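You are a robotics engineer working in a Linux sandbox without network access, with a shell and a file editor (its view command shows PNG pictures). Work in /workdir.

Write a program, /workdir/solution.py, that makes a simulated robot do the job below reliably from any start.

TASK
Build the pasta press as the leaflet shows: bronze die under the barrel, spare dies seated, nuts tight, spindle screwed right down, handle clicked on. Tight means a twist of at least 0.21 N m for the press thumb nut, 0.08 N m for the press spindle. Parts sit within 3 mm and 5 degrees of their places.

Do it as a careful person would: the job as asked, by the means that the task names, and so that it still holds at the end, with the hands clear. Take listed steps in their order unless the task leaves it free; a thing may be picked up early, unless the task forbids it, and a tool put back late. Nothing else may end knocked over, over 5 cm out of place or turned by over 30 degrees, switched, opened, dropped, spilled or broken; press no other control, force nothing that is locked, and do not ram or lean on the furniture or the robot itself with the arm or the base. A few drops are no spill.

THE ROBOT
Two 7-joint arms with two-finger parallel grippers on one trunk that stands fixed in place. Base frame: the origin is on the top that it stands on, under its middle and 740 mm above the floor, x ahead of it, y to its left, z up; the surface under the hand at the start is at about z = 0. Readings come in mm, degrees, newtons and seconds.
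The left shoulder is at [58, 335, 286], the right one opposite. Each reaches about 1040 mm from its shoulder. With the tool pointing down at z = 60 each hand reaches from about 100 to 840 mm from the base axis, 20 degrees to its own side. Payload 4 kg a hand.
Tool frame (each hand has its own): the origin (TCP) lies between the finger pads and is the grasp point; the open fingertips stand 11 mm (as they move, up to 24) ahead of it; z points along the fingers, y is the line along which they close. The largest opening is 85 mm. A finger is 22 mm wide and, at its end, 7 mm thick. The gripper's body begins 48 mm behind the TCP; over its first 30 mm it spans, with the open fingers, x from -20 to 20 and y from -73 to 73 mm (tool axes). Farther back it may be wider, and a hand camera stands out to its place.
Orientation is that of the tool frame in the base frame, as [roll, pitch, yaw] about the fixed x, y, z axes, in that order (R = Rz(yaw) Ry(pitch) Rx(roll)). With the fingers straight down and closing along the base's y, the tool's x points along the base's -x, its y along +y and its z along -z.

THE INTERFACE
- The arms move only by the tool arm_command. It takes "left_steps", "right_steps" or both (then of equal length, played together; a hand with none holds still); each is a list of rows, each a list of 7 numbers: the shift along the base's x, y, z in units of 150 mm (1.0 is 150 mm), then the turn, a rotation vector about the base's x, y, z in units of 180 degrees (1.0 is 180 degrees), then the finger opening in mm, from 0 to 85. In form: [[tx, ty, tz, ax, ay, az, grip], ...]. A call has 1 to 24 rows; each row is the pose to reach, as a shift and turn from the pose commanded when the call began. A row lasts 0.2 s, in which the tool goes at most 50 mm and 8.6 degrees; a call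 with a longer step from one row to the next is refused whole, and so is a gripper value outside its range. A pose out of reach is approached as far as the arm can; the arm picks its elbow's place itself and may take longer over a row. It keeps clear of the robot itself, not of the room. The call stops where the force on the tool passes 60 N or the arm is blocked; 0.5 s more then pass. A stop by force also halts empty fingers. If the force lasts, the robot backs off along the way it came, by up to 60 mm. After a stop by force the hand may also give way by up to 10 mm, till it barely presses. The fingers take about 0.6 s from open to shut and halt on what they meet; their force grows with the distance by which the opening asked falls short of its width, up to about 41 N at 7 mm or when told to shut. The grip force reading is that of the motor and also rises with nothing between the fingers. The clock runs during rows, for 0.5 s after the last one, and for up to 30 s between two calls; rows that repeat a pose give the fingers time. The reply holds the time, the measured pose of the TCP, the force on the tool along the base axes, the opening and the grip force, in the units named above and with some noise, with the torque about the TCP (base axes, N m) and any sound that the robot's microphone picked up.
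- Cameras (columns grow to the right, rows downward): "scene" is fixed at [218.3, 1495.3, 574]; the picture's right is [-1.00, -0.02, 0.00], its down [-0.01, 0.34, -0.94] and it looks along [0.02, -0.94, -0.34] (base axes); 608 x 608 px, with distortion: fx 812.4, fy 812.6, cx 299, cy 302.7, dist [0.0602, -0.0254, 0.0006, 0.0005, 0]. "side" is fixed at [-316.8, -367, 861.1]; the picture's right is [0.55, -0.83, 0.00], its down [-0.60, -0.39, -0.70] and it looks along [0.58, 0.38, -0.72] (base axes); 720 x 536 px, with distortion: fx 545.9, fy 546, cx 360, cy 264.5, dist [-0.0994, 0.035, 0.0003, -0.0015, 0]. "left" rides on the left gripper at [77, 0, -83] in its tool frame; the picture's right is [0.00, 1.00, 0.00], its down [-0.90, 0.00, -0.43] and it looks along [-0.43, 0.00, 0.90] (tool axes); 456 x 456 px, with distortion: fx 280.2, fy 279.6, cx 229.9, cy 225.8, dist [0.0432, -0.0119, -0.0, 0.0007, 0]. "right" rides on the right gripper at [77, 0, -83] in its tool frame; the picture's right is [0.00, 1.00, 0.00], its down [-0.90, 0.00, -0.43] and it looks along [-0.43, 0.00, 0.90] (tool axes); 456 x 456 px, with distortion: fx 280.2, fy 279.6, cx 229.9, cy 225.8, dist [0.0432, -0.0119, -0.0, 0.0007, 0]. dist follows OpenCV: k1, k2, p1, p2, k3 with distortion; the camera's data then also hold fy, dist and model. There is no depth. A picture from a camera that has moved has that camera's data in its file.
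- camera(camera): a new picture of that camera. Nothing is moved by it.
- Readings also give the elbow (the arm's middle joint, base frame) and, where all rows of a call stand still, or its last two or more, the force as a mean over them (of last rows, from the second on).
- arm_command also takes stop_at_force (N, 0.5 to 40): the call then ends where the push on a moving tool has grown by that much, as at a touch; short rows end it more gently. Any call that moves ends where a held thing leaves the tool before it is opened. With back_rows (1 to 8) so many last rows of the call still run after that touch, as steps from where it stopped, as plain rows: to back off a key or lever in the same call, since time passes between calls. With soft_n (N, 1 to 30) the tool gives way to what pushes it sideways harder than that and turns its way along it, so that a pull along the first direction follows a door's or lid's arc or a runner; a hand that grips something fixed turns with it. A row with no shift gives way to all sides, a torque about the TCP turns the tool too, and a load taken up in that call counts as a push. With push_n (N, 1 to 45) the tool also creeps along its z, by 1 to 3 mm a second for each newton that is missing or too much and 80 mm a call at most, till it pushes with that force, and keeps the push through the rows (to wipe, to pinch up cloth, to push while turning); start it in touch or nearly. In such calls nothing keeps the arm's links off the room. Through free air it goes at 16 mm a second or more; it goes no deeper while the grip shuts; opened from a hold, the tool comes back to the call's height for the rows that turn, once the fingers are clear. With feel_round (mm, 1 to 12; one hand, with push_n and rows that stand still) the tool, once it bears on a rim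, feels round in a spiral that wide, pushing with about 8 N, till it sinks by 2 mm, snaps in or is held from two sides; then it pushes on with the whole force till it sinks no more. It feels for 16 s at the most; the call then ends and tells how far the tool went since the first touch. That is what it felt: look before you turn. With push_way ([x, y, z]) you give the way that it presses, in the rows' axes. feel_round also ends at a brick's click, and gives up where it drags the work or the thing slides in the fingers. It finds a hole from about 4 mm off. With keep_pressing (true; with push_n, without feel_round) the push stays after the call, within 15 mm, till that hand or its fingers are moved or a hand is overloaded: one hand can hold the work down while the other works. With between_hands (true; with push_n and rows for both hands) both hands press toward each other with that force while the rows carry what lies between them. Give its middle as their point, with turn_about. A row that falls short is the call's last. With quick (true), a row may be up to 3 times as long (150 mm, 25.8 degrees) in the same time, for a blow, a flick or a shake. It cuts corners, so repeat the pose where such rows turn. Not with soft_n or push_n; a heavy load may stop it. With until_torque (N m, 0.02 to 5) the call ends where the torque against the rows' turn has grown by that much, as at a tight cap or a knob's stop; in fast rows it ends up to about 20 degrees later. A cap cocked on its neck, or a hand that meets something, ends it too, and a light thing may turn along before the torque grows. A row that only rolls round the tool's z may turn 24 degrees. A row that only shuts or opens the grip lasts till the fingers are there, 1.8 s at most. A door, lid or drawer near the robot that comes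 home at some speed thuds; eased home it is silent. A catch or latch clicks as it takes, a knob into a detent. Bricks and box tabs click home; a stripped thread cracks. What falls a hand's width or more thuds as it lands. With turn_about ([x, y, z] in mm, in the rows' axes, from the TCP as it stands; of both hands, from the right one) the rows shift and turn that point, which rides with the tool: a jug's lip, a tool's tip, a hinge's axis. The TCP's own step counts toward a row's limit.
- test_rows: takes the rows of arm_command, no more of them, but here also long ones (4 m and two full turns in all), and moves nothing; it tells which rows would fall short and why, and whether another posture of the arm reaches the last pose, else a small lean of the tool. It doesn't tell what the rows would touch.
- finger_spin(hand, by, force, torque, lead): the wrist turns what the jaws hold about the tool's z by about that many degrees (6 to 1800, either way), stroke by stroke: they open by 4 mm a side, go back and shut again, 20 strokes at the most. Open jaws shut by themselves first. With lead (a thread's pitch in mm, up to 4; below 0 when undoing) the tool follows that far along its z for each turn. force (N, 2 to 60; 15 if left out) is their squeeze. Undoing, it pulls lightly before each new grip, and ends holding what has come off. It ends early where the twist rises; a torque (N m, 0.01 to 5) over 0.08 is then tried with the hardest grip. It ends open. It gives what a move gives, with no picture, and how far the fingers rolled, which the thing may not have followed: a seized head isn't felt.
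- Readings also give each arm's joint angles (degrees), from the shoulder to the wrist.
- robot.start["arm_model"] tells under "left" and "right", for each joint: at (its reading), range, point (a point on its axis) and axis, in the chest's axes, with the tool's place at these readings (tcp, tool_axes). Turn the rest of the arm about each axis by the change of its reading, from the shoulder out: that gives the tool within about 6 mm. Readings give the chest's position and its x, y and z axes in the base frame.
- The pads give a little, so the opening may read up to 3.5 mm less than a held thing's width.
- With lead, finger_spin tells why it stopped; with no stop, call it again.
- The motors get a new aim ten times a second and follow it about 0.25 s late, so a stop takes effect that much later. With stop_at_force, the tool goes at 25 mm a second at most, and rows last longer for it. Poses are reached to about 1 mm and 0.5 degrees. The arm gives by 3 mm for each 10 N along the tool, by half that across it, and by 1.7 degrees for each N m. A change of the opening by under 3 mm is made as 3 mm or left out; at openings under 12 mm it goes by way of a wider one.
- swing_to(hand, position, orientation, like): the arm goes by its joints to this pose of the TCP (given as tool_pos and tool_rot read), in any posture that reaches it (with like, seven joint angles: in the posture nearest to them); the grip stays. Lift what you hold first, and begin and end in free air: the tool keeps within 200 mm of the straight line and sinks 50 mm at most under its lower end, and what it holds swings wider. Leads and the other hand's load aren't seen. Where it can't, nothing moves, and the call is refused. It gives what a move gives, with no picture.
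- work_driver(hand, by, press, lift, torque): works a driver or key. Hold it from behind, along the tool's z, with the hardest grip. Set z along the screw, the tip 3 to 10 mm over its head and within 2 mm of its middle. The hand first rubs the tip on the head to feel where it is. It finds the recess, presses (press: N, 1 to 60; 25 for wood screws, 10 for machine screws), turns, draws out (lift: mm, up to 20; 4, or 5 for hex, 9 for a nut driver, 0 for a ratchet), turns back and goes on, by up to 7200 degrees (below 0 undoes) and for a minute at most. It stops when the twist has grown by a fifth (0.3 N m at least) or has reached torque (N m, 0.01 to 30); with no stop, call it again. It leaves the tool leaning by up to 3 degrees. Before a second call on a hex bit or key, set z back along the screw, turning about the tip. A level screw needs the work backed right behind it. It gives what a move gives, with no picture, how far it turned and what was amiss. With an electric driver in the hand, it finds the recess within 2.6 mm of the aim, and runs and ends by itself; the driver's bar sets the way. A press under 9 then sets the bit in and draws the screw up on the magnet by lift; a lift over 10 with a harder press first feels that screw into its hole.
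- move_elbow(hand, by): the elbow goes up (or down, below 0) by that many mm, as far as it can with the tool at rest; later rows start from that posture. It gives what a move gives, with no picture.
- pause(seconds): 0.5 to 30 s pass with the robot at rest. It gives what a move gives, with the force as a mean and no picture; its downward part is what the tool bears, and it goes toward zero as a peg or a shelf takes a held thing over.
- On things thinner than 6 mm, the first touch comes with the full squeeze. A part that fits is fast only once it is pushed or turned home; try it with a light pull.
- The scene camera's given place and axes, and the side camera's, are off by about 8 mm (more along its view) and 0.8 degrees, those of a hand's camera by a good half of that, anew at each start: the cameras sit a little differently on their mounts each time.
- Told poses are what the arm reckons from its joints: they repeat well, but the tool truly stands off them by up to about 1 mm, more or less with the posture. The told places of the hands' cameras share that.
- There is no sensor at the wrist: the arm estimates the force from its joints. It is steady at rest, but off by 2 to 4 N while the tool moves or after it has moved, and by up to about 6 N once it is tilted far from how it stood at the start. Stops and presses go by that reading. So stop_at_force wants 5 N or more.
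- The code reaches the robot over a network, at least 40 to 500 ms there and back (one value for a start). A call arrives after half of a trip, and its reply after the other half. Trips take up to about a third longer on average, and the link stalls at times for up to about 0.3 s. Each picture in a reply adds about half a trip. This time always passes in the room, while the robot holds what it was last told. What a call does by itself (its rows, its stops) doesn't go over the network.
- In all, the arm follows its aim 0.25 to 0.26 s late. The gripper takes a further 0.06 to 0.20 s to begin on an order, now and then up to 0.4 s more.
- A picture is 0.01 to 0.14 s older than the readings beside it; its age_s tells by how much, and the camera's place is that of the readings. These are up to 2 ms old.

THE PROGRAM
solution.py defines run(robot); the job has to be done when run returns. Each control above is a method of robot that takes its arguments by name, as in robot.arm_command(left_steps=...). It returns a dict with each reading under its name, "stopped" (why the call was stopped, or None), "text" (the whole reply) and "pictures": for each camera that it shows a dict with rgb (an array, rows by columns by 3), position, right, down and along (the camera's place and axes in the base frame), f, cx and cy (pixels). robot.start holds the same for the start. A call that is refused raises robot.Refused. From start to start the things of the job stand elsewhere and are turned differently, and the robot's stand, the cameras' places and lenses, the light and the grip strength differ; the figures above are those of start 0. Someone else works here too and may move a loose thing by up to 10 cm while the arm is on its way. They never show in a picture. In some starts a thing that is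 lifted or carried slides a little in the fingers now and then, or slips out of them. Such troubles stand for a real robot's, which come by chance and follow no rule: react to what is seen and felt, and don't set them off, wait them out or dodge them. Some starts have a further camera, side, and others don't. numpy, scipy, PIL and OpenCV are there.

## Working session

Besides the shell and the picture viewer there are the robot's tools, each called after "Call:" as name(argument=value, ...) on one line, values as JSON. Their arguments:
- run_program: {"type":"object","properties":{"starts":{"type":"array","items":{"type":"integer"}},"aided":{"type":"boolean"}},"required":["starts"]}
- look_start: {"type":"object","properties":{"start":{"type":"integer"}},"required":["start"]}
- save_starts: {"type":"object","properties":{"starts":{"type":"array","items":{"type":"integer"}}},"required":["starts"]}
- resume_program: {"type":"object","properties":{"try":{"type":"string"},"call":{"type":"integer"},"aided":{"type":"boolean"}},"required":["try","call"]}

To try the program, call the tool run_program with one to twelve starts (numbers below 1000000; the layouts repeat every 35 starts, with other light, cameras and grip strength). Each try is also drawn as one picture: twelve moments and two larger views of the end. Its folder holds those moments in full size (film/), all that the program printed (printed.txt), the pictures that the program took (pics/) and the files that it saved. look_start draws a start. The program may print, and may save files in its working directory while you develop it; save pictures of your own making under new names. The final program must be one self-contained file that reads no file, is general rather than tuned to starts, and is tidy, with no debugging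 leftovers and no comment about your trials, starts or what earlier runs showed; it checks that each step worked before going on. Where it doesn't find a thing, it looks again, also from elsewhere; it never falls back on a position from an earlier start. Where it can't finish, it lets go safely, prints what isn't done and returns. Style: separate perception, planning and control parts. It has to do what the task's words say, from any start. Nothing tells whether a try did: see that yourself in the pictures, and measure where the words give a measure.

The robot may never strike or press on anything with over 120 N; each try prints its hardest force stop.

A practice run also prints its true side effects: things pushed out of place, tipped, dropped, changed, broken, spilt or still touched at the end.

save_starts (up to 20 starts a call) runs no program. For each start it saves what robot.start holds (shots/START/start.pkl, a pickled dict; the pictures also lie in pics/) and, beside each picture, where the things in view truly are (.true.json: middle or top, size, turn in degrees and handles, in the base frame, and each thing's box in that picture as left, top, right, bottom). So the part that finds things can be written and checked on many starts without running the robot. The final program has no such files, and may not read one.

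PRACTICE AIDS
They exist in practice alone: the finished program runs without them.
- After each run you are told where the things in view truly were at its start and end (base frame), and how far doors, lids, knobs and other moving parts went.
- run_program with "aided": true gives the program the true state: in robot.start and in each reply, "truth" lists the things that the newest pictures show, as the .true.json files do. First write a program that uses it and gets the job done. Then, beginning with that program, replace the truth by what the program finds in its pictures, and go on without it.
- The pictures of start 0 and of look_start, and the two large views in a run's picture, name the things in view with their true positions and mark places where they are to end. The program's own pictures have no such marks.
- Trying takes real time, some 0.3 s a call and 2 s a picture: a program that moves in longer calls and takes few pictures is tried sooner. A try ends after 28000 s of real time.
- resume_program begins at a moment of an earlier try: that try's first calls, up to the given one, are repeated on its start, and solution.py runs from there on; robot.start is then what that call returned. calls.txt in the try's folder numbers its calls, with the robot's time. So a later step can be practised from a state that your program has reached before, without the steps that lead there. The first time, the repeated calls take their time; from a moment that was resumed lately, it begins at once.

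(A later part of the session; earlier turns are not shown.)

```bash
cd /workdir; cat src/40_scene.py
```

```text
# ======================================================================================
# Perception: the table and what stands on it
# ======================================================================================

CELL = 2.0      # of the plans that are drawn from the pictures


def level_grid(xs, ys, z):
    return np.stack(np.meshgrid(xs, ys, [float(z)], indexing="ij"), axis=-1)[:, :, 0]


def table_edges(views):
    """Where the wooden top ends on the right and on the far side."""
    xs, ys = np.arange(150.0, 950.0, 5.0), np.arange(-1100.0, 400.0, 5.0)
    grid = level_grid(xs, ys, 0)
    seen, wood = np.zeros((2,) + grid.shape[:2])
    for view in views:
        pixels = view.project(grid)
        shown = view.colours(pixels, view.open_at(0)) > 0.9
        seen += shown
        wood += shown & (view.colours(pixels, view.looks["pale"]) < 0.5)
    near = xs < 700
    right = ys[wood[near].sum(axis=0) > np.maximum(0.5 * seen[near].sum(axis=0), 3)].min()
    inside = ys > right
    far = xs[wood[:, inside].sum(axis=1) > np.maximum(0.2 * seen[:, inside].sum(axis=1), 3)].max()
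    return right, far


class Face:
    """A level patch of one look that a part turns upward: a ring, or a bar along x."""

    def __init__(self, look, level, ring_=None, bar=None, backed=False):
        self.look, self.level, self.ring, self.bar, self.backed = look, level, ring_, bar, backed

    def kernel(self, yaw):
        """Weights that compare the patch with its surroundings in a plan."""
        size = int((max(self.ring or self.bar) * 1.3 + 12) / CELL)
        steps = np.arange(-size, size + 1) * CELL
        x, y, _ = np.moveaxis(carry(turn(-Z * yaw), level_grid(steps, steps, 0)), -1, 0)
        if self.ring:
            out = np.maximum(np.hypot(x, y) - self.ring[1],
                             self.ring[0] - np.hypot(x, y) if self.ring[0] else -99)
        else:
            out = np.maximum(np.abs(x) - self.bar[0], np.abs(y) - self.bar[1])
        inside = ramp(out, 0.5, -1.5) * (out > -14)
        around = ramp(out, 0.5, 2.5) * (out < 7) * (x < self.bar[0] if self.backed else 1)
        return (inside / inside.sum() - around / around.sum()).astype(np.float32)


class Rest:
    """One way in which a part can rest: its pose at the origin and the faces that it shows."""

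    def __init__(self, pose, *faces, turns=None, outline=None):
        self.pose, self.faces, self.outline = pose, faces, outline
        self.turns = turns or (180 if faces[0].bar else 1)

    def settle(self, part, views, known, reach=3):
        """Fit a part that rests in this way; returns how well its edges agree."""
        freedom = ON_LEVEL_TURNING if self.faces[0].bar else ON_LEVEL
        if self.outline:
            fit({part: freedom}, views, known, (2 * reach, reach), look=self.outline)
        if abs(self.pose[2, 2]) < 0.5:
            pitch = unit(np.cross(Z, part.pose[:3, 2]))
            freedom = np.r_[freedom, [[0, 0, 1, 0, 0, 0], [0, 0, 0, *pitch]]]
            fit({part: freedom}, views, known, (1.5 * reach, reach))
        return agreement(fit({part: freedom}, views, known, (reach, 2, 1.5)))


def lying(kind, low_end, high_end):
    """The pose of a round part on its side, its ends' middles at these heights."""
    length = SHAPES[kind].high[2]
    rise = np.degrees(np.arcsin((high_end - low_end) / length))
    return shift(z=(low_end + high_end) / 2) @ turn(Y * (90 - rise)) @ shift(z=-length / 2)


def upended(kind):
    return shift(z=SHAPES[kind].high[2]) @ turn(X * 180)


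STANDING = np.eye(4)
RESTS = {
    "leaflet": [Rest(shift(-5), Face("pale", 4, bar=(5, 210), backed=True))],
    "base": [Rest(STANDING, Face("green", SLAB - 2, bar=(102, 69)), turns=360)],
    "die plate": [Rest(STANDING, Face("green", 12, bar=(88, 28)))],
    "bridge": [Rest(STANDING, Face("green", 12, bar=(88, 18)), Face("brass", 22, (8, 15)))],
    "dish": [Rest(STANDING, Face("pale", 16, bar=(53, 28)), outline="pale")],
    "handle": [Rest(STANDING, Face("brown", 24, bar=(79, 7.5)))],
    "red die": [Rest(STANDING, Face("red", 15, (0, 20)))],
    "long column": [Rest(shift(z=z), Face("brass", z + 100, (4, 8.5))) for z in (10, 0)]
    + [Rest(lying("long column", 8, 8), Face("brass", 11, bar=(50, 7)))],
    "bronze die": [Rest(STANDING, Face("brass", 15, (0, 20)))],
    "piston": [Rest(STANDING, Face("white", 75, (0, 9)), Face("white", 15, (0, 18))),
               Rest(lying("piston", 18.5, 7), Face("white", 20, bar=(37, 9)), turns=360)],
    "barrel": [Rest(STANDING, Face("steel", 64, (18.5, 23.5))),
               Rest(lying("barrel", 27.5, 23), Face("steel", 42, bar=(32, 15)), turns=360)],
    "white die": [Rest(STANDING, Face("white", 15, (0, 20)))],
    "spindle": [Rest(lying("spindle", 7, 17), Face("steel", 17, bar=(48, 6.5)), turns=360),
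                Rest(shift(z=4), Face("steel", 88, (0, 14)), Face("steel", 100, (0, 6)))],
    "short column": [Rest(shift(z=z), Face("steel", z + 62, (4.5, 10))) for z in (0, 10)]
    + [Rest(lying("short column", 10, 10), Face("steel", 16, bar=(31, 7)))],
    "nut": [Rest(STANDING, Face("black", 15, (0, 14)))],
}
COUNTS = {"long column": 2, "short column": 2, "nut": 2}


def standing_rest(kind):
    return next(rest for rest in RESTS[kind] if np.allclose(rest.pose, STANDING))


class Plan:
    """A stretch of the table seen from above, drawn from several views."""

    def __init__(self, views, xs, ys):
        self.views, self.xs, self.ys = views, np.arange(*xs, CELL), np.arange(*ys, CELL)
        self.pixels = {}

    def layer(self, look, level, known):
        """How much each cell has a look at that level, by the views that show it."""
        if level not in self.pixels:
            grid = level_grid(self.xs, self.ys, level)
            self.pixels = {level: [view.project(grid).astype(np.float32) for view in self.views]}
        total, count = 0.0, 0.5
        for view, pixels in zip(self.views, self.pixels[level]):
            shown = view.colours(pixels, view.open_at(level, known))
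            total, count = total + shown * view.colours(pixels, view.looks[look]), count + shown
        return total / count

    def places(self, kind, rest, known):
        """Parts that may rest in this way beside the known ones, the likeliest places first."""
        layers = [self.layer(face.look, face.level, known) for face in rest.faces]
        length = max(rest.faces[0].bar or (100,))
        yaws = np.arange(0, min(rest.turns, 180), max(2.0, 360 / length)) - 90
        scores = np.array([np.mean([cv2.filter2D(layer, -1, face.kernel(yaw), borderType=cv2.BORDER_CONSTANT)
                                    for layer, face in zip(layers, rest.faces)], axis=0) for yaw in yaws])
        best = scores.max(axis=0)
        peaks = np.argwhere((best == ndimage.maximum_filter(best, 11)) & (best > 0.12))
        for i, j in sorted(peaks, key=lambda peak: -best[tuple(peak)]):
            for flip in range(0, rest.turns, 180):
                part = Part(kind, planar(self.xs[i], self.ys[j], 0, yaws[scores[:, i, j].argmax()] + flip)
                            @ rest.pose)
                part.rest, part.score = rest, best[i, j]
                if not any(overlap(part, other) for other in known):
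                    yield part

    def candidates(self, kind, known, count=3):
        """Parts of a kind, fitted to the views, the likeliest first."""
        found = []
        for rest in RESTS[kind]:
            for part in itertools.islice(self.places(kind, rest, known), count * max(1, rest.turns // 180)):
                views = [view for view in self.views if view.inside(view.project(part.middle), -20)]
                part.score *= rest.settle(part, views, known)
                found.append(part)
        return sorted(found, key=lambda part: -part.score)


def presence(part, views, others):
    """How much of a part's surface has its colour in the views; None if little of it is in view."""
    look = RESTS[part.kind][0].faces[0].look
    look = "grey" if look in ("white", "steel", "black", "pale") else look
    points, others = part.points, [other for other in others if other is not part]
    points = points + 1.5 * unit(part.middle - points)
    shares = [view.colours(view.project(shown), view.looks[look]) for view in views
              for shown in [points[view.shows(points, others)]] if len(shown) > 0.4 * len(points)]
    return float(np.concatenate(shares).mean()) if shares else None


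def overlap(one, other):
    if np.linalg.norm(one.middle - other.middle) > one.shape.radius + other.shape.radius or \
            "rack" in (one.kind, other.kind):
        return False
    return min(one.distance(other.points).min(), other.distance(one.points).min()) < -3.5


def rack_under(columns, views, known):
    """The rack, if two long columns stand on its pegs."""
    near, far = sorted((column.pose[:3, 3] for column in columns), key=lambda foot: -foot[1])
    if min(near[2], far[2]) < 5 or abs(np.linalg.norm(far - near) - 55) > 8:
        return None
    rack = Part("rack", planar(*(near + far)[:2] / 2, 0, heading(far - near)))
    fit({rack: ON_LEVEL_TURNING * [0.1, 0.1, 0, 0, 0, 0.3]}, views, known, (4, 3, 2))
    return rack


def fit_press(press, views, others):
    """Fit the press from a rough pose; returns how well its edges agree."""
    fit({press: ON_LEVEL_TURNING}, views, others, (14, 8), look="green")
    return agreement(fit({press: ON_LEVEL_TURNING}, views, others, (5, 3, 2, 1.5)))


NUDGE = np.array([0.1, 0.1, 0, 0, 0, 0.04])     # tempers a fit where little change is likely
GREEN_KINDS = ("base", "die plate", "bridge")
OTHER_KINDS = ("dish", "handle", "red die", "long column", "bronze die", "piston", "barrel",
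               "white die", "spindle", "short column", "nut")
LOOSE_KINDS = GREEN_KINDS[1:] + OTHER_KINDS
LIKELY = 0.07       # the least score of a part that is believed


class Scene:
    """What is known of the room."""

    def __init__(self):
        self.right_wall = self.far_wall = None
        self.parts = []
        self.unknown = []       # bodies that stand for what has not been seen yet

    @property
    def bodies(self):
        return self.parts + self.unknown

    def all(self, kind):
        return [part for part in self.parts if part.kind == kind]

    def one(self, kind):
        return next(iter(self.all(kind)), None)

    def loose(self, kind):
        return [part for part in self.all(kind) if not part.fitted]

    def fitted(self, step):
        return next((part for part in self.parts if part.step is step), None)

    def lacks(self, kinds):
        return [kind for kind in kinds if len(self.all(kind)) < COUNTS.get(kind, 1)]

    def find_walls(self, views):
        right, self.far_wall = table_edges(views)
        self.right_wall = right - WINDOW_FRAME

    def table(self, views):
        return Plan(views, (-60, self.far_wall - 15), (self.right_wall + 35, self.right_wall + 1215))

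    def find_large(self, views):
        """The leaflet and the green parts, which show even to cameras that are not calibrated."""
        plan = self.table(views)
        for kind in self.lacks(("leaflet",) + GREEN_KINDS):
            part = next(plan.places(kind, RESTS[kind][0], self.parts), None)
            if part and part.score > 0.25:
                self.parts.append(part)

    def calibrate(self, views):
        """Correct the cameras' mounts by the green parts, which they saw from several sides."""
        mounts = list({view.mount: None for view in views})
        green = {part: ON_LEVEL_TURNING for part in self.parts if part.kind in GREEN_KINDS}
        fit(green, views, self.parts, (16, 12, 8, 5), mounts, "green")
        fit(green, views, self.parts, (5, 4, 3), mounts)
        base, poses = self.one("base"), {}
        for flip in (0, 180):
            base.pose = base.pose @ turn(Z * flip)
            poses[agreement(fit({base: ON_LEVEL_TURNING}, views, self.parts, (2,)))] = base.pose
        self.dbg = list(poses)  # dev
        base.pose = poses[max(poses)]
        quality = agreement(fit(green, views, self.parts, (4, 3, 2, 2, 1.5, 1.5), mounts))
        fit({part: ON_LEVEL_TURNING for part in self.all("leaflet")}, views, self.parts, (8, 5, 3))
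        return quality

    def find_small(self, plan, kinds, least=LIKELY):
        for kind in self.lacks(kinds):
            for part in plan.candidates(kind, self.parts, 2 + COUNTS.get(kind, 1)):
                if part.score > least and self.lacks([kind]) and \
                        not any(overlap(part, other) for other in self.parts):
                    self.parts.append(part)
            if kind == "long column" and len(self.all(kind)) == 2 and not self.one("rack"):
                self.parts += filter(None, [rack_under(self.all(kind), plan.views, self.parts)])

    def confirm(self, part, views):
        """Follow a loose part; whether it is still there, or None if the views don't show it."""
        if presence(part, views, self.parts) is None:
            return None
        before = part.pose
        quality = part.rest.settle(part, views, self.parts, 5)
        share = presence(part, views, self.parts) or 0.0
        if len(views) == 1 or quality < 0.35: print("    confirm", part.kind, round(quality, 2), round(share, 2), np.round(part.pose[:3, 3] - before[:3, 3], 1), DEV.error(part))  # dev
        return quality > 0.25 and share > 0.08

    def find_in_place(self, step, views):
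        """Look for a part that was lost on its way to its place: it may have dropped there."""
        part = Part(step.kind, raised(self.one("base").pose @ step.place, step.proud))
        if self.follow_fitted(part, views) > 0.35 and (presence(part, views, self.parts) or 0) > 0.15:
            part.rest = standing_rest(step.kind)
            part.step = step if step.entry > 12 else None
            self.parts.append(part)

    def update(self, views, least, step):
        """Forget the loose parts that are no longer where they were, and find those that lack."""
        if self.follow_press(views) is False:
            self.find_press(views)
        for kind in LOOSE_KINDS:
            for part in self.loose(kind):
                if self.confirm(part, views) is False:
                    self.parts.remove(part)
        before = list(self.parts)  # dev
        if self.lacks([step.kind]) and not self.fitted(step):
            self.find_in_place(step, views)
        self.find_small(self.table(views), LOOSE_KINDS, least)
        print("    found", [(p.kind, p.middle.round(), round(p.score, 2), DEV.error(p)) for p in self.parts if p not in before], "lacks", self.lacks(LOOSE_KINDS))  # dev

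    @property
    def press(self):
        """The base and all that is fitted to it."""
        return self.all("base") + [part for part in self.parts if part.fitted]

    def move_press(self, pose):
        change = pose @ inverse(self.one("base").pose)
        print("    press", np.round(pose[:2, 3] - self.one("base").pose[:2, 3], 1), round(yaw_of(change), 2), end=" ")  # dev
        for part in self.press:
            part.pose = change @ part.pose
        print(DEV.error(self.one("base")))  # dev

    def follow_press(self, views):
        """Follow the press, which may have slid; whether it is there, or None if it is hidden."""
        press, others = merged(self.press), [part for part in self.parts if part not in self.press]
        known = press.pose
        contours = fit({press: ON_LEVEL_TURNING * NUDGE}, views, others, (5, 3, 2, 1.5))
        quality, pose = agreement(contours), press.pose
        print("    q", round(quality, 2), sum(map(len, contours)), end="")  # dev
        if sum(map(len, contours)) < 40:
            print()  # dev
            return None
        if quality < 0.45:
            press.pose = known
            wider = fit_press(press, views, others)
            print(" wider", round(wider, 2), end="")  # dev
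            if wider > quality + 0.1:
                quality, pose = wider, press.pose
        if quality > 0.25:
            self.move_press(pose)
        return quality > 0.25

    def find_press(self, views):
        """Find the press after it has been moved."""
        press, others = merged(self.press), [part for part in self.parts if part not in self.press]
        fixed = [part for part in others if part.kind not in LOOSE_KINDS]
        poses = {}
        for base in itertools.islice(self.table(views).places("base", RESTS["base"][0], fixed), 6):
            press.pose = base.pose
            poses[fit_press(press, views, others)] = press.pose
        if poses and max(poses) > 0.4:
            self.move_press(poses[max(poses)])

    def follow_fitted(self, part, views):
        """Follow a part within the play that it has in its place; returns how well its edges agree."""
        before = part.pose  # dev
        freedom = ON_LEVEL_TURNING if part.kind in BARS else ON_LEVEL
        contours = fit({part: freedom * NUDGE * 2}, views, self.parts, (4, 3, 2, 1.5))
        print("    fitted", part.kind, round(agreement(contours), 2), sum(map(len, contours)), np.round(part.pose[:2, 3] - before[:2, 3], 1), round(yaw_of(part.pose @ inverse(before)), 2), DEV.error(part), presence(part, views, self.parts))  # dev
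        return agreement(contours)


class Hold:
    """How a part sits between the fingers (`pose`, in the tool's frame), by the hand's camera.

    The first view is taken while the part still rests, so it shows how a free fit errs.
    """

    def __init__(self, part, tool, view, others):
        self.part = part
        closing = tool[:3, 1]
        level = np.array([[*unit(np.cross(closing, Z)), 0, 0, 0], [*closing / 2, 0, 0, 0], [0, 0, 0, *Z / 2]])
        before = part.pose  # dev
        fit({part: level}, [view], others, (5, 3, 2, 2))
        self.pose = inverse(tool) @ part.pose
        self.quality, seen = self.fit_from(self.pose, tool, view, others)
        self.error = inverse(self.pose) @ seen
        print("    hold", round(self.quality, 2), np.round((part.pose[:3, 3] - before[:3, 3]) @ tool[:3, :3], 1), "bias", np.round(seen[:3, 3] - self.pose[:3, 3], 1), np.round(turn_of(seen @ inverse(self.pose)), 1), DEV.error(part))  # dev

    def fit_from(self, pose, tool, view, others):
        body = Body(self.part.shape, tool @ pose)
        along, closing, ahead = tool[:3, :3].T
        rows = np.array([[*along * 1.5, 0, 0, 0], [*closing / 2, 0, 0, 0], [*ahead * 1.5, 0, 0, 0],
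                         [0, 0, 0, *closing * 2], [0, 0, 0, *body.pose[:3, 2] / 2]])
        others = [other for other in others if other is not self.part]
        for reaches in ((8, 5, 3), (3, 2, 2)):
            contours = fit({body: rows}, [view], others, reaches)
        return agreement(contours), inverse(tool) @ body.pose

    def follow(self, tool, view, others):
        """Whether the part is seen to have slid or tipped; None if it can't be made out."""
        expected = self.pose @ self.error
        quality, seen = self.fit_from(expected, tool, view, others)
        print("    held", round(quality, 2), end="")  # dev
        if quality < 0.8 * self.quality:
            for down, along, tip in itertools.product(range(-24, 25, 6), (0, -6, 6), (0, -8, 8)):
                start = shift(along) @ turn(Y * tip) @ expected @ shift(z=down)
                other = self.fit_from(start, tool, view, others)
                if other[0] - distance(other[1], expected) / 400 > quality + 0.03:
                    quality, seen = other
            print(" search", round(quality, 2), end="")  # dev
        print(" of", round(self.quality, 2), np.round(seen[:3, 3] - expected[:3, 3], 1), np.round(turn_of(seen @ inverse(expected)), 1), end=" ")  # dev
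        if quality < 0.55 * self.quality:
            return None
        slid = distance(seen, expected) > 1.2 or angle_between(seen, expected) > 1.8
        if slid:
            self.pose = seen @ inverse(self.error)
        self.part.pose = tool @ self.pose
        print("SLID" * slid, DEV.error(self.part))  # dev
        return slid
```

```bash
cd /workdir; cat src/50_planning.py src/55_transfer.py
```

```text
# ======================================================================================
# Planning: arm postures, clearances and routes
# ======================================================================================

class Kinematics:
    """One arm's chain.  Postures keep joint 3 near zero, so the elbow stands upright."""

    def __init__(self, model, chest):
        self.at = np.array(model["at"], float)
        self.range = np.array(model["range"], float)
        self.points = carry(chest, model["point"])
        self.axes = unit(np.array(model["axis"], float)) @ chest[:3, :3].T
        tool = shift(*model["tcp"])
        tool[:3, :3] = Rotation.from_matrix(np.array(model["tool_axes"]).T).as_matrix()
        self.tool = chest @ tool
        self.shoulder = self.points[1]
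        self.upper = np.linalg.norm(self.points[3] - self.points[1])
        self.fore = np.linalg.norm(self.points[5] - self.points[3])
        self.wrist = carry(inverse(self.tool), self.points[5])

    def forward(self, joints):
        """Tool poses, joint points and joint axes for rows of joint angles."""
        joints = np.atleast_2d(joints)
        pose = np.tile(np.eye(4), (len(joints), 1, 1))
        points, axes = np.zeros((2, len(joints), 7, 3))
        for i, (point, axis) in enumerate(zip(self.points, self.axes)):
            points[:, i] = pose[:, :3, :3] @ point + pose[:, :3, 3]
            axes[:, i] = pose[:, :3, :3] @ axis
            angle = np.radians(joints[:, i] - self.at[i])[:, None, None]
            skew = np.cross(np.eye(3), axis)
            step = np.tile(np.eye(4), (len(joints), 1, 1))
            step[:, :3, :3] += np.sin(angle) * skew + (1 - np.cos(angle)) * (skew @ skew)
            step[:, :3, 3] = point - step[:, :3, :3] @ point
            pose = pose @ step
        return pose @ self.tool, points, axes

    def refine(self, joints, poses, free, rounds):
        """Damped least squares on the free joints; also tells which poses were reached."""
        joints = np.array(joints, float)
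        for _ in range(rounds + 1):
            tools, points, axes = self.forward(joints)
            turns = Rotation.from_matrix(poses[:, :3, :3] @ tools[:, :3, :3].transpose(0, 2, 1))
            error = np.c_[(poses[:, :3, 3] - tools[:, :3, 3]) / 1000, turns.as_rotvec()]
            slope = np.concatenate([np.cross(axes, tools[:, None, :3, 3] - points) / 1000, axes],
                                   axis=2) * np.array(free)[:, None]
            normal = slope.transpose(0, 2, 1) @ slope + 1e-5 * np.eye(6)
            step = (slope @ np.linalg.solve(normal, error[..., None]))[..., 0]
            joints += np.degrees(np.clip(step, -0.4, 0.4))
        return joints, np.linalg.norm(error * [1, 1, 1, 0.2, 0.2, 0.2], axis=1) < 1e-3

    def postures(self, poses, twist=0.0):
        """Joint angles for tool poses, with joint 3 at `twist`; NaN where out of reach."""
        poses = np.array(poses)
        arm = poses[:, :3, :3] @ self.wrist + poses[:, :3, 3] - self.shoulder
        length = np.linalg.norm(arm, axis=1)
        bend = np.arccos(np.clip((length ** 2 - self.upper ** 2 - self.fore ** 2)
                                 / (2 * self.upper * self.fore), -0.9, 0.995))
        lead = np.arctan2(self.fore * np.sin(bend), self.upper + self.fore * np.cos(bend))
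        joints = np.zeros((len(poses), 7))
        joints[:, 0] = np.degrees(np.arctan2(arm[:, 1], arm[:, 0])) * np.sign(self.axes[0, 2])
        joints[:, 1] = np.degrees(np.arccos(arm[:, 2] / length) - lead)
        joints[:, 2] = twist
        joints[:, 3] = np.degrees(bend)
        tools, _, axes = self.forward(joints)
        pitch = unit(np.cross(np.cross(axes[:, 4], axes[:, 5]), axes[:, 4]))
        frame = np.stack([np.cross(pitch, axes[:, 4]), pitch, axes[:, 4]], axis=2)
        left = frame.transpose(0, 2, 1) @ poses[:, :3, :3] @ tools[:, :3, :3].transpose(0, 2, 1) @ frame
        roll = np.degrees(np.arctan2(left[:, 1, 2], left[:, 0, 2]))
        flip = np.abs(roll) > 120
        joints[:, 4] = wrap(roll + 180 * flip)
        joints[:, 5] = np.degrees(np.arccos(np.clip(left[:, 2, 2], -1, 1))) * np.where(flip, -1, 1)
        spin = np.degrees(np.arctan2(left[:, 2, 1], -left[:, 2, 0])) + 180 * flip
        joints[:, 6] = spin * np.sign(np.sum(axes[:, 4] * axes[:, 6], axis=1))
        joints, reached = self.refine(joints, poses, [1, 1, 0, 1, 1, 1, 1], 7)
        joints = wrap(joints)
        joints[~(reached & self.allows(joints))] = np.nan
        return joints

    def follow(self, joints, poses):
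        """The postures through which the arm goes from `joints` along poses; None if it can't."""
        path = []
        for pose in poses:
            (joints,), (reached,) = self.refine([joints], pose[None], np.ones(7), 2)
            if not (reached and self.allows(joints, 0.5)):
                return None
            path.append(joints)

    def allows(self, joints, share=1.0):
        margin = share * np.array([8, 5, 8, 4, 8, 4, 8])
        margin_low = margin + share * np.array([0, 0, 0, 12, 0, 0, 0])
        return ((joints > self.range[:, 0] + margin_low) & (joints < self.range[:, 1] - margin)).all(axis=-1)

    def strain(self, joints):
        """How near postures come to the joints' ends, a straight wrist or a straight elbow."""
        spare = np.minimum(joints - self.range[:, 0], self.range[:, 1] - joints)
        return (ramp(spare, 30, 5).sum(axis=-1) + ramp(np.abs(joints[..., 5]), 30, 5)
                + ramp(joints[..., 3], 45, 15)) * 2 + np.abs(joints[..., 4]) / 100

    def bodies(self, joints):
        """The foot, upper arm, forearm and wrist in one posture."""
        (tool,), (points,), _ = self.forward(joints)
        return [Body(FOOT, shift(*points[0, :2])), Body(UPPER_ARM, frame_along(points[1], points[3])),
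                Body(FOREARM, frame_along(points[3], points[5])), Body(WRIST, tool)]

    def limbs(self, joints):
        """Tool poses, and the middles of balls that fill the upper arm, forearm and wrist."""
        tools, points, axes = self.forward(joints)
        corners = points[:, [1, 3, 5, 6]]
        balls = [corners[:, i] + share * (corners[:, i + 1] - corners[:, i])
                 for i, shares in enumerate([(0.4, 0.6, 0.8), (0.2, 0.4, 0.6, 0.8), (0, 0.3)])
                 for share in shares]
        balls += [points[:, 3] + side * axes[:, 3] for side in (-25, 25)]
        return tools, np.stack(balls, axis=1)


LIMB_RADIUS = 48.0
LIMB_ROOM = 12.0
MARGIN = 20.0           # that the hand and its load keep on their way
TWISTS = (0.0, -25.0, 25.0, -50.0, 50.0)
WINDOW_FRAME = 12.0     # how far the window's frame stands out from the right wall


def viewpoint(camera, target, distance_, yaw, lean):
    """The tool pose from which its camera has the target in the clear part of its picture."""
    sight = carry(camera, unit(np.array([0, -0.25, 1])) * distance_)
    return tool_pose(target, yaw, lean) @ shift(*-sight)


def straight(start, end, step=12.0, angle=5.0):
    """Poses on the straight way from one pose to another, without the first."""
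    count = int(max(1, np.ceil(distance(start, end) / step), np.ceil(angle_between(start, end) / angle)))
    vector, offset = turn_of(end @ inverse(start)), end[:3, 3] - start[:3, 3]
    return [moved(turned_about(start, vector * i / count, start[:3, 3]), offset * i / count)
            for i in range(1, count + 1)]


class Obstacles:
    """Everything that one arm has to keep clear of, as points and as bounding planes."""

    def __init__(self, scene, robot_points, own_foot, without=()):
        others = np.concatenate([body.points for body in scene.bodies if body not in without]
                                + [robot_points])
        self.cloud = np.concatenate([others, own_foot])
        self.tall = others[others[:, 2] > 90]
        self.right_wall, self.far_wall = scene.right_wall, scene.far_wall

    def clearance(self, shape, pose, enough):
        """The gap between a shape and the nearest obstacle, counted up to `enough`."""
        middle = carry(pose, shape.middle)
        near = self.cloud[np.sum((self.cloud - middle) ** 2, axis=1) < (shape.radius + enough) ** 2]
        near = carry(inverse(pose), near)
        near = near[((near > shape.low - enough) & (near < shape.high + enough)).all(axis=1)]
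        gap = shape.distance(near).min() if len(near) else enough
        hull = carry(pose, shape.hull)
        return min(gap, enough, hull[:, 1].min() - self.right_wall, self.far_wall - hull[:, 0].max())

    def limb_clearance(self, balls):
        balls = balls.reshape(-1, 3)
        wall = self.right_wall + WINDOW_FRAME * (balls[:, 0] < 300)
        gap = min((balls[:, 1] - wall).min(), self.far_wall - balls[:, 0].max(), balls[:, 2].min())
        return min(gap, spatial.distance.cdist(balls, self.tall).min()) - LIMB_RADIUS


class Router:
    """Finds ways for one arm, with its hand and load, among obstacles."""

    def __init__(self, kinematics, obstacles, opening, load=None):
        self.kinematics, self.obstacles = kinematics, obstacles
        self.shapes = [(hand(opening).whole, np.eye(4))] + ([load] if load else [])

    def clearance(self, tool, enough):
        return min(self.obstacles.clearance(shape, tool @ grip, enough) for shape, grip in self.shapes)

    def height(self, tool):
        return min(carry(tool @ grip, shape.hull)[:, 2].min() for shape, grip in self.shapes)

    def stances(self, tools, room):
        """For each tool pose with so much room: its index and a posture that reaches it."""
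        twists = [self.kinematics.postures(tools, twist) for twist in TWISTS]
        for index, tool in enumerate(tools):
            postures = [option[index] for option in twists if not np.isnan(option[index, 0])]
            if postures and self.clearance(tool, room) >= room:
                for posture in postures:
                    if self.obstacles.limb_clearance(self.kinematics.limbs(posture)[1]) > LIMB_ROOM:
                        yield index, posture
                        break

    def free(self, start, end):
        """Whether a swing between two postures is clear; near its ends less room will do."""
        ends = self.kinematics.forward([start, end])[0]
        count = 2 + int(max(np.abs(end - start).max() / 4, distance(*ends) / 15))
        tools, balls = self.kinematics.limbs(np.linspace(start, end, count))
        chord = unit(ends[1, :3, 3] - ends[0, :3, 3])
        stray = np.linalg.norm(np.cross(tools[:, :3, 3] - ends[0, :3, 3], chord), axis=1)
        if stray.max() > 150 or tools[:, 2, 3].min() < ends[:, 2, 3].min() - 35:
            return False
        end_gaps = [self.obstacles.limb_clearance(balls[i]) for i in (0, -1)]
        if self.obstacles.limb_clearance(balls) < min(LIMB_ROOM, min(end_gaps)) - 5:
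            return False
        end_gaps = [min(self.clearance(end, MARGIN), self.height(end)) for end in ends]
        for i in np.argsort(np.abs(np.arange(count) - count / 2)):
            need = min([MARGIN] + [gap - 1.5 + 0.15 * distance(tools[i], end)
                                   for gap, end in zip(end_gaps, ends)])
            if self.height(tools[i]) < need or self.clearance(tools[i], MARGIN) < need:
                return False
        return True

    def roomy(self, joints):
        (tool,), balls = self.kinematics.limbs(joints)
        return self.obstacles.limb_clearance(balls) > LIMB_ROOM and \
            min(self.height(tool), self.clearance(tool, MARGIN)) >= MARGIN

    def lifted(self, joints, height):
        """The posture with the tool raised to a height, and drawn in or out if it has to be."""
        tool = self.kinematics.forward(joints)[0][0]
        if tool[2, 3] > height - 20:
            return joints
        outward = unit((tool[:3, 3] - self.kinematics.shoulder) * [1, 1, 0])
        options = self.kinematics.postures(
            [moved(tool, outward * out + Z * (height - tool[2, 3])) for out in (0, -50, 60, -110, 130)],
            joints[2])
        for option in options:
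            if np.abs(option - joints).max() < 100 and \
                    self.obstacles.limb_clearance(self.kinematics.limbs(option)[1]) > LIMB_ROOM:
                return option
        return None

    def exits(self, joints):
        """Roomy postures to which the arm can swing from a tight spot, the tool kept as it points."""
        tool = self.kinematics.forward(joints)[0][0]
        poses = [moved(tool, carry(turn(Z * angle), (out, 0, up)))
                 for out, up in ((110, 60), (70, 15), (160, 120), (170, 30)) for angle in range(0, 360, 30)]
        options = [option for option in self.kinematics.postures(poses, joints[2])
                   if np.abs(option - joints).max() < 70 and self.roomy(option)]
        options.sort(key=lambda option: -self.clearance(self.kinematics.forward(option)[0][0], 70))
        return list(itertools.islice((option for option in options if self.free(joints, option)), 2))

    def ways(self, start, goal):
        """Ways to try between two postures, the simplest first."""
        yield [start, goal]
        for height in (200, 290, 370, 450):
            a, b, c = (self.lifted(posture, height) for posture in (start, goal, (start + goal) / 2))
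            for way in ([a], [b], [c], [a, b], [a, c, b]):
                if all(posture is not None for posture in way):
                    yield [start] + way + [goal]

    def detours(self, start, goal):
        ends = list(itertools.product([start] + self.exits(start), [goal] + self.exits(goal)))
        for a, b in ends[1:]:
            for way in self.ways(a, b):
                yield [start] + way + [goal]
        random = np.random.default_rng(0)
        for a, b in itertools.islice(itertools.cycle(ends), 90):
            c, d = (self.lifted(end, random.uniform(150, 450)) for end in (a, b))
            middle = (a + b) / 2 + random.normal(0, [20, 15, 0, 20, 25, 20, 50])
            if c is not None and d is not None and self.kinematics.allows(middle):
                yield [start, a, c, middle, d, b, goal]

    def routes(self, start, goal):
        """Lists of postures to swing through from start to goal."""
        known = {}

        def clear(a, b):
            key = a.tobytes() + b.tobytes()
            if key not in known:
                known[key] = a is b or ((b is goal or self.roomy(b)) and self.free(a, b))
            return known[key]

        for way in itertools.chain(self.ways(start, goal), self.detours(start, goal)):
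            if all(clear(a, b) for a, b in zip(way, way[1:])):
                yield [b for a, b in zip(way, way[1:]) if a is not b]


# ======================================================================================
# Planning: the leaflet's steps, grips, and ways straight down to a part or its place
# ======================================================================================

class Fastening:
    """How a part that comes to rest `proud` of its place is brought home.

    It is screwed down to a torque or, with no pitch, pushed till it snaps; `top` is the level
    of the face on which the fingertips can feel and push it.
    """

    def __init__(self, proud, top, pitch=0.0, torque=0.0):
        self.proud, self.top, self.pitch, self.torque = proud, top, pitch, torque


class Step:
    """Where a part goes in the base's frame, and the part (`mate`) that guides it there.

    It meets its mate `entry` above its place, and is let go `slide` above it.
    """

    def __init__(self, kind, at, mate, entry, slide=0.0, fastening=None):
        self.kind, self.place, self.mate, self.entry = kind, shift(*at), mate, entry
        self.slide, self.fastening = slide, fastening
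        self.proud = fastening.proud if fastening else 0.0


def on_rods(kind, level, xs=(-ROD_X, ROD_X), **more):
    return [Step(kind, (x, ROD_Y, level), "base", ROD_TOP - level, **more) for x in xs]


DIES = ("white die", "red die", "bronze die")
PLATE_TOP = SLAB + 62 + 12
DIE_FLOOR = PLATE_TOP - 5
BRIDGE_TOP = PLATE_TOP + 100 + 12
PISTON_TOP = DIE_FLOOR + 15 + 75
STEPS = [
    Step("white die", (-SEAT_X, SEAT_Y, SLAB), "base", 4),
    Step("red die", (SEAT_X, SEAT_Y, SLAB), "base", 4),
    Step("dish", (0, ROD_Y, SLAB), "base", 4),
    *on_rods("short column", SLAB),
    *on_rods("die plate", SLAB + 62, [0], slide=16),
    Step("bronze die", (0, ROD_Y, DIE_FLOOR), "die plate", 5),
    Step("barrel", (0, ROD_Y, PLATE_TOP), "bronze die", 10),
    Step("piston", (0, ROD_Y, DIE_FLOOR + 15), "barrel", PLATE_TOP + 64 - DIE_FLOOR - 15),
    *on_rods("long column", PLATE_TOP),
    *on_rods("bridge", BRIDGE_TOP - 12, [0]),
    *on_rods("nut", BRIDGE_TOP, fastening=Fastening(7.5, 15, pitch=1.25, torque=0.35)),
    Step("spindle", (0, ROD_Y, PISTON_TOP), "bridge", BRIDGE_TOP + 10 - PISTON_TOP,
         fastening=Fastening(20.4, 82, pitch=4.0, torque=0.16)),
    Step("handle", (0, ROD_Y, PISTON_TOP + 82), "spindle", 14, fastening=Fastening(4.8, 30)),
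]


class Grip:
    """The tool's pose in a part's frame: `point` lies between the pads, `depth` behind the tips."""

    def __init__(self, width, point, depth=0.0, lean=0.0, yaw=0.0, play=14.0, cost=0.0):
        self.width, self.opening, self.cost = width, width + play, cost
        self.pose = tool_pose(point, yaw, lean) @ shift(z=depth - fingertip(width))

    def holding(self, pose):
        """This grip with the part at another pose in the tool's frame."""
        grip = copy.copy(self)
        grip.pose = inverse(pose)
        return grip


def leaning_grips(width, height, leans, depths):
    """Grips across a round part, either way round; the deeper and the less they lean, the better."""
    return [Grip(width, Z * height, depth, side * lean,
                 cost=lean / 15 + (side < 0) + (depths[0] - depth) / 2)
            for lean in leans for side in (1, -1) for depth in depths]


def bar_grips(width, leans):
    """Grips across the middle of a flat part, the fingertips' low corners just clear of the table."""
    return [Grip(width, Z * (2.5 + 11 * np.sin(np.radians(lean))), 0, side * lean, cost=lean / 15)
            for lean in leans for side in (1, -1)]


SIDEWAYS = (40, 50, 65, 80, 90)
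SLIGHTLY = (15, 28, 40)
GRIPS = {
    **dict.fromkeys(DIES, [Grip(40, Z * 6)]),
    "dish": [Grip(3, (-11, side * 26.5, 9), lean=-5, play=17) for side in (1, -1)],
    "short column": leaning_grips(20, 48, SIDEWAYS, (12, 6, 1)),
    "die plate": [Grip(56, (24, 0, 4.5), lean=-2)],
    "barrel": [Grip(46, Z * 38)],
    "piston": [Grip(18, Z * 58)],
    "long column": [Grip(16, Z * 78)],
    "bridge": [Grip(36, Z * 3)],
    "nut": [Grip(28, Z * 3)],
    "spindle": [Grip(28, Z * 66)] + leaning_grips(28, 75, SIDEWAYS, (10, 6, 3)),
    "handle": [Grip(28, Z * 8)],
}
# Further grips, which only serve to stand a part up or to put it where there is more room.
SHIFTING_GRIPS = {
    **dict.fromkeys(DIES, leaning_grips(40, 10, SLIGHTLY, (4, 1))),
    "dish": [Grip(56, Z * 12, 3, lean, cost=abs(lean) / 15) for lean in (0, 20, -20, 35, -35)],
    "short column": [Grip(20, Z * 40)] + leaning_grips(20, 48, SLIGHTLY[:2], (10,)),
    "die plate": bar_grips(56, (5, 20, 35, 48)),
    "barrel": leaning_grips(46, 46, SLIGHTLY + SIDEWAYS[1:], (12, 6)),
    "piston": leaning_grips(18, 48, SLIGHTLY + SIDEWAYS[1:], (10, 5, 0)),
    "long column": leaning_grips(16, 80, SLIGHTLY + SIDEWAYS[1:], (6, 0, -2)),
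    "bridge": bar_grips(36, (20, 35, 48)),
    "nut": leaning_grips(28, 10, SLIGHTLY, (4, 1)),
    "spindle": [],
    "handle": leaning_grips(28, 18, SLIGHTLY, (8,)),
}
BARS = ("dish", "die plate", "bridge", "handle")


def twins(kind):
    """The poses that leave a part looking the same."""
    turns = [turn(Z * yaw) for yaw in range(0, 360, 180 if kind in BARS else 15)]
    return turns + [upended(kind) @ pose for pose in turns if "column" in kind]


PICK_RISE = 70.0    # of the hover above a part
PLACE_RISE = 45.0   # of the hover above the entry of a place


class Reach:
    """A way straight down to a tool pose: from `top`, taken in `posture`, by way of a hover.

    At its end the wrist has room to roll by `stroke`.
    """

    def __init__(self, tool, rise, posture, merit, stroke):
        self.tool, self.posture, self.merit, self.stroke = tool, posture, merit, stroke
        self.top = self.hover = raised(tool, rise)


class Reacher:
    """Finds the ways straight down on which one arm takes or leaves a part."""

    def __init__(self, kinematics, obstacles, kind):
        self.kinematics, self.obstacles, self.kind = kinematics, obstacles, kind

    def room(self, grip, tool, heights):
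        """How good the room round the hand is at heights above a pose; None if it is too little."""
        opened, tips, upper = hand(grip.opening), 6.0, 12.0
        for height in heights:
            tips = self.obstacles.clearance(opened.tips, raised(tool, height), tips)
            upper = self.obstacles.clearance(opened.upper, raised(tool, height), upper)
            if tips < 1.0 or upper < 3.0:
                return None
        return tips + upper

    def postures(self, start, poses):
        path = self.kinematics.follow(start, poses)
        if path is not None and self.obstacles.limb_clearance(self.kinematics.limbs(path)[1]) > LIMB_ROOM:
            return path
        return None

    def heighten(self, reach, grip):
        """Begin a reach where the hand and the part are well clear of everything."""
        router = Router(self.kinematics, self.obstacles, grip.opening, (SHAPES[self.kind], inverse(grip.pose)))
        for height in range(0, 240, 20):
            top = raised(reach.hover, height)
            if not self.room(grip, top, [0]):
                return
            if router.clearance(top, MARGIN) >= MARGIN:
                path = self.postures(reach.posture, straight(reach.hover, top, 30))
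                if path is not None:
                    reach.top, reach.posture = top, path[-1]
                return

    def rolls(self, grip, tool, stroke):
        """The poses of a roll by a stroke; None if the hand lacks the room for it."""
        poses = [tool @ turn(Z * angle) for angle in np.linspace(0, stroke, stroke // 10 + 1)[1:]]
        roomy = all(self.obstacles.clearance(hand(grip.opening).upper, pose, 16) >= 16 for pose in poses)
        return poses if roomy else None

    def best(self, grip, tools, rise, stroke=0):
        """The reach to one of the tool poses with the most room and the least strain, or None."""
        tools = [tool for tool in tools if carry(tool, hand(grip.width).whole.hull)[:, 2].min() > 1.2]
        hovers, options = [raised(tool, rise) for tool in tools], []
        for twist in TWISTS if tools else ():
            low, high = np.split(self.kinematics.postures(tools + hovers, twist), 2)
            strain = self.kinematics.strain(low) + self.kinematics.strain(high) + abs(twist) / 12
            options += [(strain[i], i, high[i]) for i in np.nonzero(np.abs(low - high).max(axis=1) < 70)[0]]
        best, rooms = None, {}
        for strain, i, posture in sorted(options, key=lambda option: option[0]):
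            if best and best.merit > 17 - strain:
                break
            if i not in rooms:
                rooms[i] = self.room(grip, tools[i], np.linspace(0, rise, 2 + int(rise / 18)))
            if not rooms[i] or (best and rooms[i] - strain <= best.merit):
                continue
            down, roll = [hovers[i]] + straight(hovers[i], tools[i], 30), self.rolls(grip, tools[i], stroke)
            if roll is not None and self.postures(posture, down + roll) is not None:
                best = Reach(tools[i], rise, posture, rooms[i] - strain, stroke)
        if best:
            self.heighten(best, grip)
        return best

    def to_part(self, grip, pose):
        """The reach to the part as it lies, or is to lie, on the table."""
        tools = [pose @ twin @ grip.pose for twin in twins(self.kind)]
        return self.best(grip, [tool for tool in tools if abs(tool[2, 1]) < 0.1 and tool[2, 2] < -0.4],
                         PICK_RISE)

    def to_place(self, grip, step, base, stroke=0):
        place = raised(base.pose @ step.place, step.slide)
        tools = [place @ twin @ grip.pose for twin in twins(self.kind) if twin[2, 2] > 0]
        return self.best(grip, tools, step.entry - step.slide + PLACE_RISE, stroke)


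def free_spots(scene, part):
    """Upright poses on the open table for a part, those with much room and near to it first."""
    grid = level_grid(np.arange(200, 560, 20), np.arange(scene.right_wall + 150, 450, 20), 0).reshape(-1, 3)
    others = np.concatenate([body.points for body in scene.bodies if body is not part])
    room = spatial.cKDTree(others[:, :2]).query(grid[:, :2])[0] - np.hypot(*part.shape.high[:2])
    from_feet = np.hypot(grid[:, 0] - 58, np.abs(grid[:, 1]) - 335)
    merit = np.minimum(room, 80) + np.minimum(from_feet, 300) / 2 - np.linalg.norm(grid - part.middle, axis=1) / 15
    chosen = []
    for index in np.argsort(-merit):
        if len(chosen) < 4 and room[index] > 25 and \
                all(np.linalg.norm(grid[index] - spot) > 80 for spot in chosen):
            chosen.append(grid[index])
    yaws = (60, 0, 120) if part.kind in BARS else (0,)
    return [planar(*spot, yaw_of(part.pose) + yaw) for spot in chosen for yaw in yaws]
```

```bash
cd /workdir; cat src/60_control.py src/65_crew.py src/70_scout.py
```

```text
# ======================================================================================
# Control: the arms
# ======================================================================================

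class Trouble(Exception):
    """A step that did not work out."""


class Refusal(Trouble):
    """A call that the robot refused."""


def pose_from_reading(position, angles):
    pose = shift(*position)
    pose[:3, :3] = Rotation.from_euler("xyz", angles, degrees=True).as_matrix()
    return pose


def floats(values):
    return [float(value) for value in values]


class Link:
    """The robot, with its newest readings and the number of snaps that it has heard."""

    def __init__(self, robot):
        self.robot = robot
        self.readings = dict(robot.start)
        self.snaps = 0

    def call(self, control, **arguments):
        try:
            reply = getattr(self.robot, control)(**arguments)
        except self.robot.Refused as refusal:
            raise Refusal(f"{control} was refused: {refusal}") from refusal
        self.readings.update(reply)
        self.snaps += any(line.startswith("heard") and ("snap" in line or "click" in line)
                          for line in reply["text"].splitlines())
        return reply


class Arm:
    """One arm: its readings, its commanded pose (`aim`) and the moves that it can make."""

    def __init__(self, link, name):
        self.link, self.name = link, name
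        start = link.robot.start
        chest = shift(*start["chest position"])
        chest[:3, :3] = Rotation.from_matrix(np.array(start["chest axes"]).T).as_matrix()
        self.kinematics = Kinematics(start["arm_model"][name], chest)
        self.aim = self.pose
        self.opening = min(85.0, self.gap)
        self.mount = Mount(start["pictures"][name])
        self.camera = inverse(self.pose) @ View(start["pictures"][name], self.mount, []).told
        self.home = None        # the posture in which it rests
        self.reach = None       # the way straight down that the hand is on
        self.grasp = None       # the grip that the fingers are set for
        self.hold = None        # what they hold, and how

    @property
    def part(self):
        return self.hold and self.hold.part

    def reading(self, name):
        return np.array(self.link.readings[f"{self.name}_{name}"], float)

    @property
    def pose(self):
        return pose_from_reading(self.reading("tool_pos"), self.reading("tool_rot"))

    @property
    def joints(self):
        return self.reading("joint angles")

    @property
    def gap(self):
        return float(self.reading("finger_gap"))

    @property
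    def holding(self):
        """Whether the fingers are shut on something as wide as their grip."""
        return self.opening == 0 and max(0.8, self.grasp.width - 5) < self.gap < self.grasp.width + 4

    def bodies(self, joints=None):
        """The foot, the limbs and the hand, now or in another posture."""
        tool = self.pose if joints is None else self.kinematics.forward(joints)[0][0]
        return self.kinematics.bodies(self.joints if joints is None else joints) + \
            [Body(hand(self.gap).whole, tool)]

    def rows(self, poses):
        return [floats([*(pose[:3, 3] - self.aim[:3, 3]) / 150,
                        *turn_of(pose @ inverse(self.aim)) / 180, self.opening]) for pose in poses]

    def check_hold(self):
        if self.hold and not self.holding:
            raise Trouble(f"the {self.part.kind} has slipped out of the fingers")

    def run(self, poses, **options):
        """Go through poses, a row each; the last reply tells whether that was stopped."""
        for first in range(0, len(poses), 24):
            batch = poses[first:first + 24]
            reply = self.link.call("arm_command", **{f"{self.name}_steps": self.rows(batch)}, **options)
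            self.aim = batch[-1]
            if reply["stopped"] or "push_n" in options or \
                    distance(self.aim, self.pose) > 8 or angle_between(self.aim, self.pose) > 3:
                self.aim = self.pose
            self.check_hold()
            if reply["stopped"]:
                break
        return reply

    def move(self, goal, step=30.0, **options):
        return self.run(straight(self.aim, goal, step, 7.5), **options)

    def roll(self, angle):
        """Roll about the tool's z."""
        self.run(straight(self.aim, self.aim @ turn(Z * angle), angle=22))

    def settle(self, goal, within=0.3):
        """Go to a pose and make up for what the arm stands off it."""
        self.move(goal, step=15)
        for _ in range(3):
            pose = self.pose
            if distance(goal, pose) < within and angle_between(goal, pose) < within / 2:
                return
            self.move(goal @ inverse(pose) @ self.aim)
        if distance(goal, self.pose) > 2 or angle_between(goal, self.pose) > 2:
            raise Trouble(f"the {self.name} hand doesn't get to its pose")

    def lower(self, depths):
        """Go straight down, a row for each depth; tells whether something was met on the way."""
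        return bool(self.run([raised(self.aim, -depth) for depth in depths], stop_at_force=6)["stopped"])

    def push(self, force, rows=8, **options):
        self.run([self.aim] * rows, push_n=force, push_way=[0, 0, -1], **options)

    def spin(self, angle, fastening):
        """One stroke of screwing: how far the fingers rolled, and whether the torque was reached."""
        reply = self.link.call("finger_spin", hand=self.name, by=float(angle),
                               torque=fastening.torque, lead=fastening.pitch * float(np.sign(angle)))
        self.aim = self.pose
        return abs(reply["fingers rolled"]), "torque asked" in (reply["stopped"] or "")

    def grip(self, opening):
        self.opening = float(np.clip(opening, 0, 85))
        return self.run([self.aim])

    def swing(self, joints, goal=None, splits=2):
        """Go by the joints to a posture, in parts if need be; False if the arm refuses to."""
        goal = self.kinematics.forward(joints)[0][0] if goal is None else goal
        angles = Rotation.from_matrix(goal[:3, :3]).as_euler("xyz", degrees=True)
        try:
            reply = self.link.call("swing_to", hand=self.name, position=floats(goal[:3, 3]),
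                                   orientation=floats(angles), like=floats(joints))
        except Refusal:
            return splits > 0 and self.swing((self.joints + joints) / 2, None, splits - 1) and \
                self.swing(joints, goal, splits - 1)
        self.aim = goal if distance(goal, self.pose) < 3 else self.pose
        self.check_hold()
        if reply["stopped"]:
            raise Trouble(f"the {self.name} arm was stopped on its way: {reply['stopped']}")
        return True


class Crew:
    """Both arms, and their ways through the scene.  One works while the other rests."""

    def __init__(self, robot, scene):
        self.link, self.scene = Link(robot), scene
        self.arms = self.left, self.right = Arm(self.link, "left"), Arm(self.link, "right")
        self.working = set(self.arms)

    def other(self, arm):
        return self.left if arm is self.right else self.right

    def view(self, arm, picture):
        robot = [Body(hand(arm.gap).fingers, arm.pose), TRUNK]
        return View(picture, arm.mount, robot + arm.bodies()[:2] + self.other(arm).bodies())

    def look(self, arm):
        self.link.call("pause", seconds=0.5)
        view = self.view(arm, self.link.call("camera", camera=arm.name)["pictures"][arm.name])
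        if arm.part:
            arm.part.pose = arm.pose @ arm.hold.pose
        DEV.snap(self, arm, view)  # dev
        return view

    def obstacles(self, arm, without=(), other_joints=None):
        robot = [body.points for body in (TRUNK, *self.other(arm).bodies(other_joints))]
        return Obstacles(self.scene, np.concatenate(robot), arm.bodies()[0].points, (*without, arm.part))

    def router(self, arm):
        load = (arm.part.shape, arm.hold.pose) if arm.part else None
        return Router(arm.kinematics, self.obstacles(arm), arm.gap, load)

    def engage(self, arm):
        if self.other(arm) in self.working:
            self.rest(self.other(arm))
        self.working.add(arm)

    def swing(self, arm, router, posture, goal):
        """Swing to a posture; where the arm refuses a route, try another."""
        for attempt in range(4):
            way = next(itertools.islice(router.routes(arm.joints, posture), attempt, None), None)
            if not way:
                break
            if all(arm.swing(joints) for joints in way[:-1]) and arm.swing(posture, goal):
                return True
        return False

    def reacher(self, arm, part):
        return Reacher(arm.kinematics, self.obstacles(arm, [part], self.other(arm).home), part.kind)

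    def hover(self, arm, reach):
        self.engage(arm)
        if not self.swing(arm, self.router(arm), reach.posture, reach.top):
            raise Trouble(f"the {arm.name} arm finds no way")
        arm.reach = reach
        if reach.top is not reach.hover and arm.move(reach.hover, step=15)["stopped"]:
            raise Trouble(f"the {arm.name} hand was stopped")

    def withdraw(self, arm):
        """Go back straight up to where the hand's reach began."""
        if arm.reach:
            stopped = arm.move(raised(arm.aim, arm.reach.top[2, 3] - arm.aim[2, 3]), step=12)["stopped"]
            if stopped:
                raise Trouble(f"the {arm.name} hand was stopped on its way up: {stopped}")
            arm.reach = None

    def travel(self, arm, goals, room):
        """Swing to the first of the tool poses that has room and a clear way, if there is one."""
        router = self.router(arm)
        return any(self.swing(arm, router, posture, goals[index])
                   for index, posture in itertools.islice(router.stances(goals, room), 4))

    def rest(self, arm):
        """Tuck an arm in beside its own foot, as far outward as the room allows."""
        side = 1 if arm is self.left else -1
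        shoulder = shift(*arm.kinematics.shoulder[:2])
        poses = [shoulder @ turn(Z * side * angle) @ tool_pose((out, 0, 330), 0)
                 for out in (230, 300) for angle in range(60, -21, -10)]
        if not self.travel(arm, poses, room=20.0):
            raise Trouble(f"the {arm.name} arm finds no way to its rest")
        arm.home = arm.joints
        self.working.discard(arm)


# ======================================================================================
# Control: looking round
# ======================================================================================

CEILING = Body(Shape([box((120, 760), (-800, 800), (234, 235))], spacing=25), np.eye(4))


class Scout:
    """Takes the hand cameras where they are needed to keep the scene up to date."""

    def __init__(self, crew):
        self.crew, self.scene = crew, crew.scene

    def view(self, arm, target, away, yaw, spread=90):
        """A view of a point on the table from so far away, turned about that way, if one can be had."""
        options = sorted(itertools.product(np.linspace(-spread, spread, 7), (0, 12, -12, 24, -24, 36)),
                         key=lambda option: abs(option[0]) + 2 * abs(option[1]))
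        inward = unit(np.array([400, arm.kinematics.shoulder[1] / 2]) - target)
        self.crew.engage(arm)
        poses = [viewpoint(arm.camera, (*target + step * inward, 0), away + back, yaw + more, lean)
                 for step, back in ((0, 0), (90, 0), (0, 80)) for more, lean in options]
        return [self.crew.look(arm)] if self.crew.travel(arm, poses, room=20.0) else []

    def sweep(self, yaw=0):
        """Views that cover the whole table."""
        views = []
        for arm, lanes in ((self.crew.left, (1040, 770)), (self.crew.right, (500, 230))):
            for x, lane in ((490, 0), (190, 0), (190, 1), (490, 1)):
                views += self.view(arm, np.array([x, self.scene.right_wall + lanes[lane]]), 420, yaw)
        return views

    def circle(self, arm, target, yaws):
        out = heading(target[:2] - arm.kinematics.shoulder[:2])
        return [view for yaw in yaws for view in self.view(arm, target[:2], 380, out + yaw, spread=20)]

    def survey(self):
        """Find the walls and all parts, and calibrate the cameras on the way."""
        crew, scene = self.crew, self.scene
        views = [crew.view(arm, crew.link.robot.start["pictures"][arm.name]) for arm in crew.arms]
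        scene.unknown = [CEILING]
        scene.find_walls(views)
        for yaw in (0, 90, -90):
            views += self.sweep(yaw)
            scene.find_walls(views)
            scene.find_large(views)
            if not scene.lacks(("leaflet", "base")):
                break
        if not scene.one("base"):
            raise Trouble("the base of the press is not to be seen")
        for arm in (crew.right, crew.left):
            views += self.circle(arm, scene.one("base").middle, (-135, -45, 45, 135))
        quality = scene.calibrate(views)
        scene.find_small(scene.table(views), LOOSE_KINDS)
        print("survey", round(quality, 2), scene.lacks(LOOSE_KINDS))  # dev
        if scene.lacks(LOOSE_KINDS):
            scene.find_small(scene.table(views + self.sweep(90)), LOOSE_KINDS)
            print("survey again", scene.lacks(LOOSE_KINDS))  # dev
        scene.unknown = []
        crew.rest(crew.left)

    def look_again(self, arm, spot, step):
        """Look round a spot where something has changed, and over the whole table if need be."""
        views = self.circle(arm, spot, (-70, 0, 70))
        self.scene.update(views, 2 * LIKELY, step)
        for yaw in (0, 90):
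            if self.scene.lacks([step.kind]):
                views += self.sweep(yaw)
                self.scene.update(views, LIKELY, step)
```

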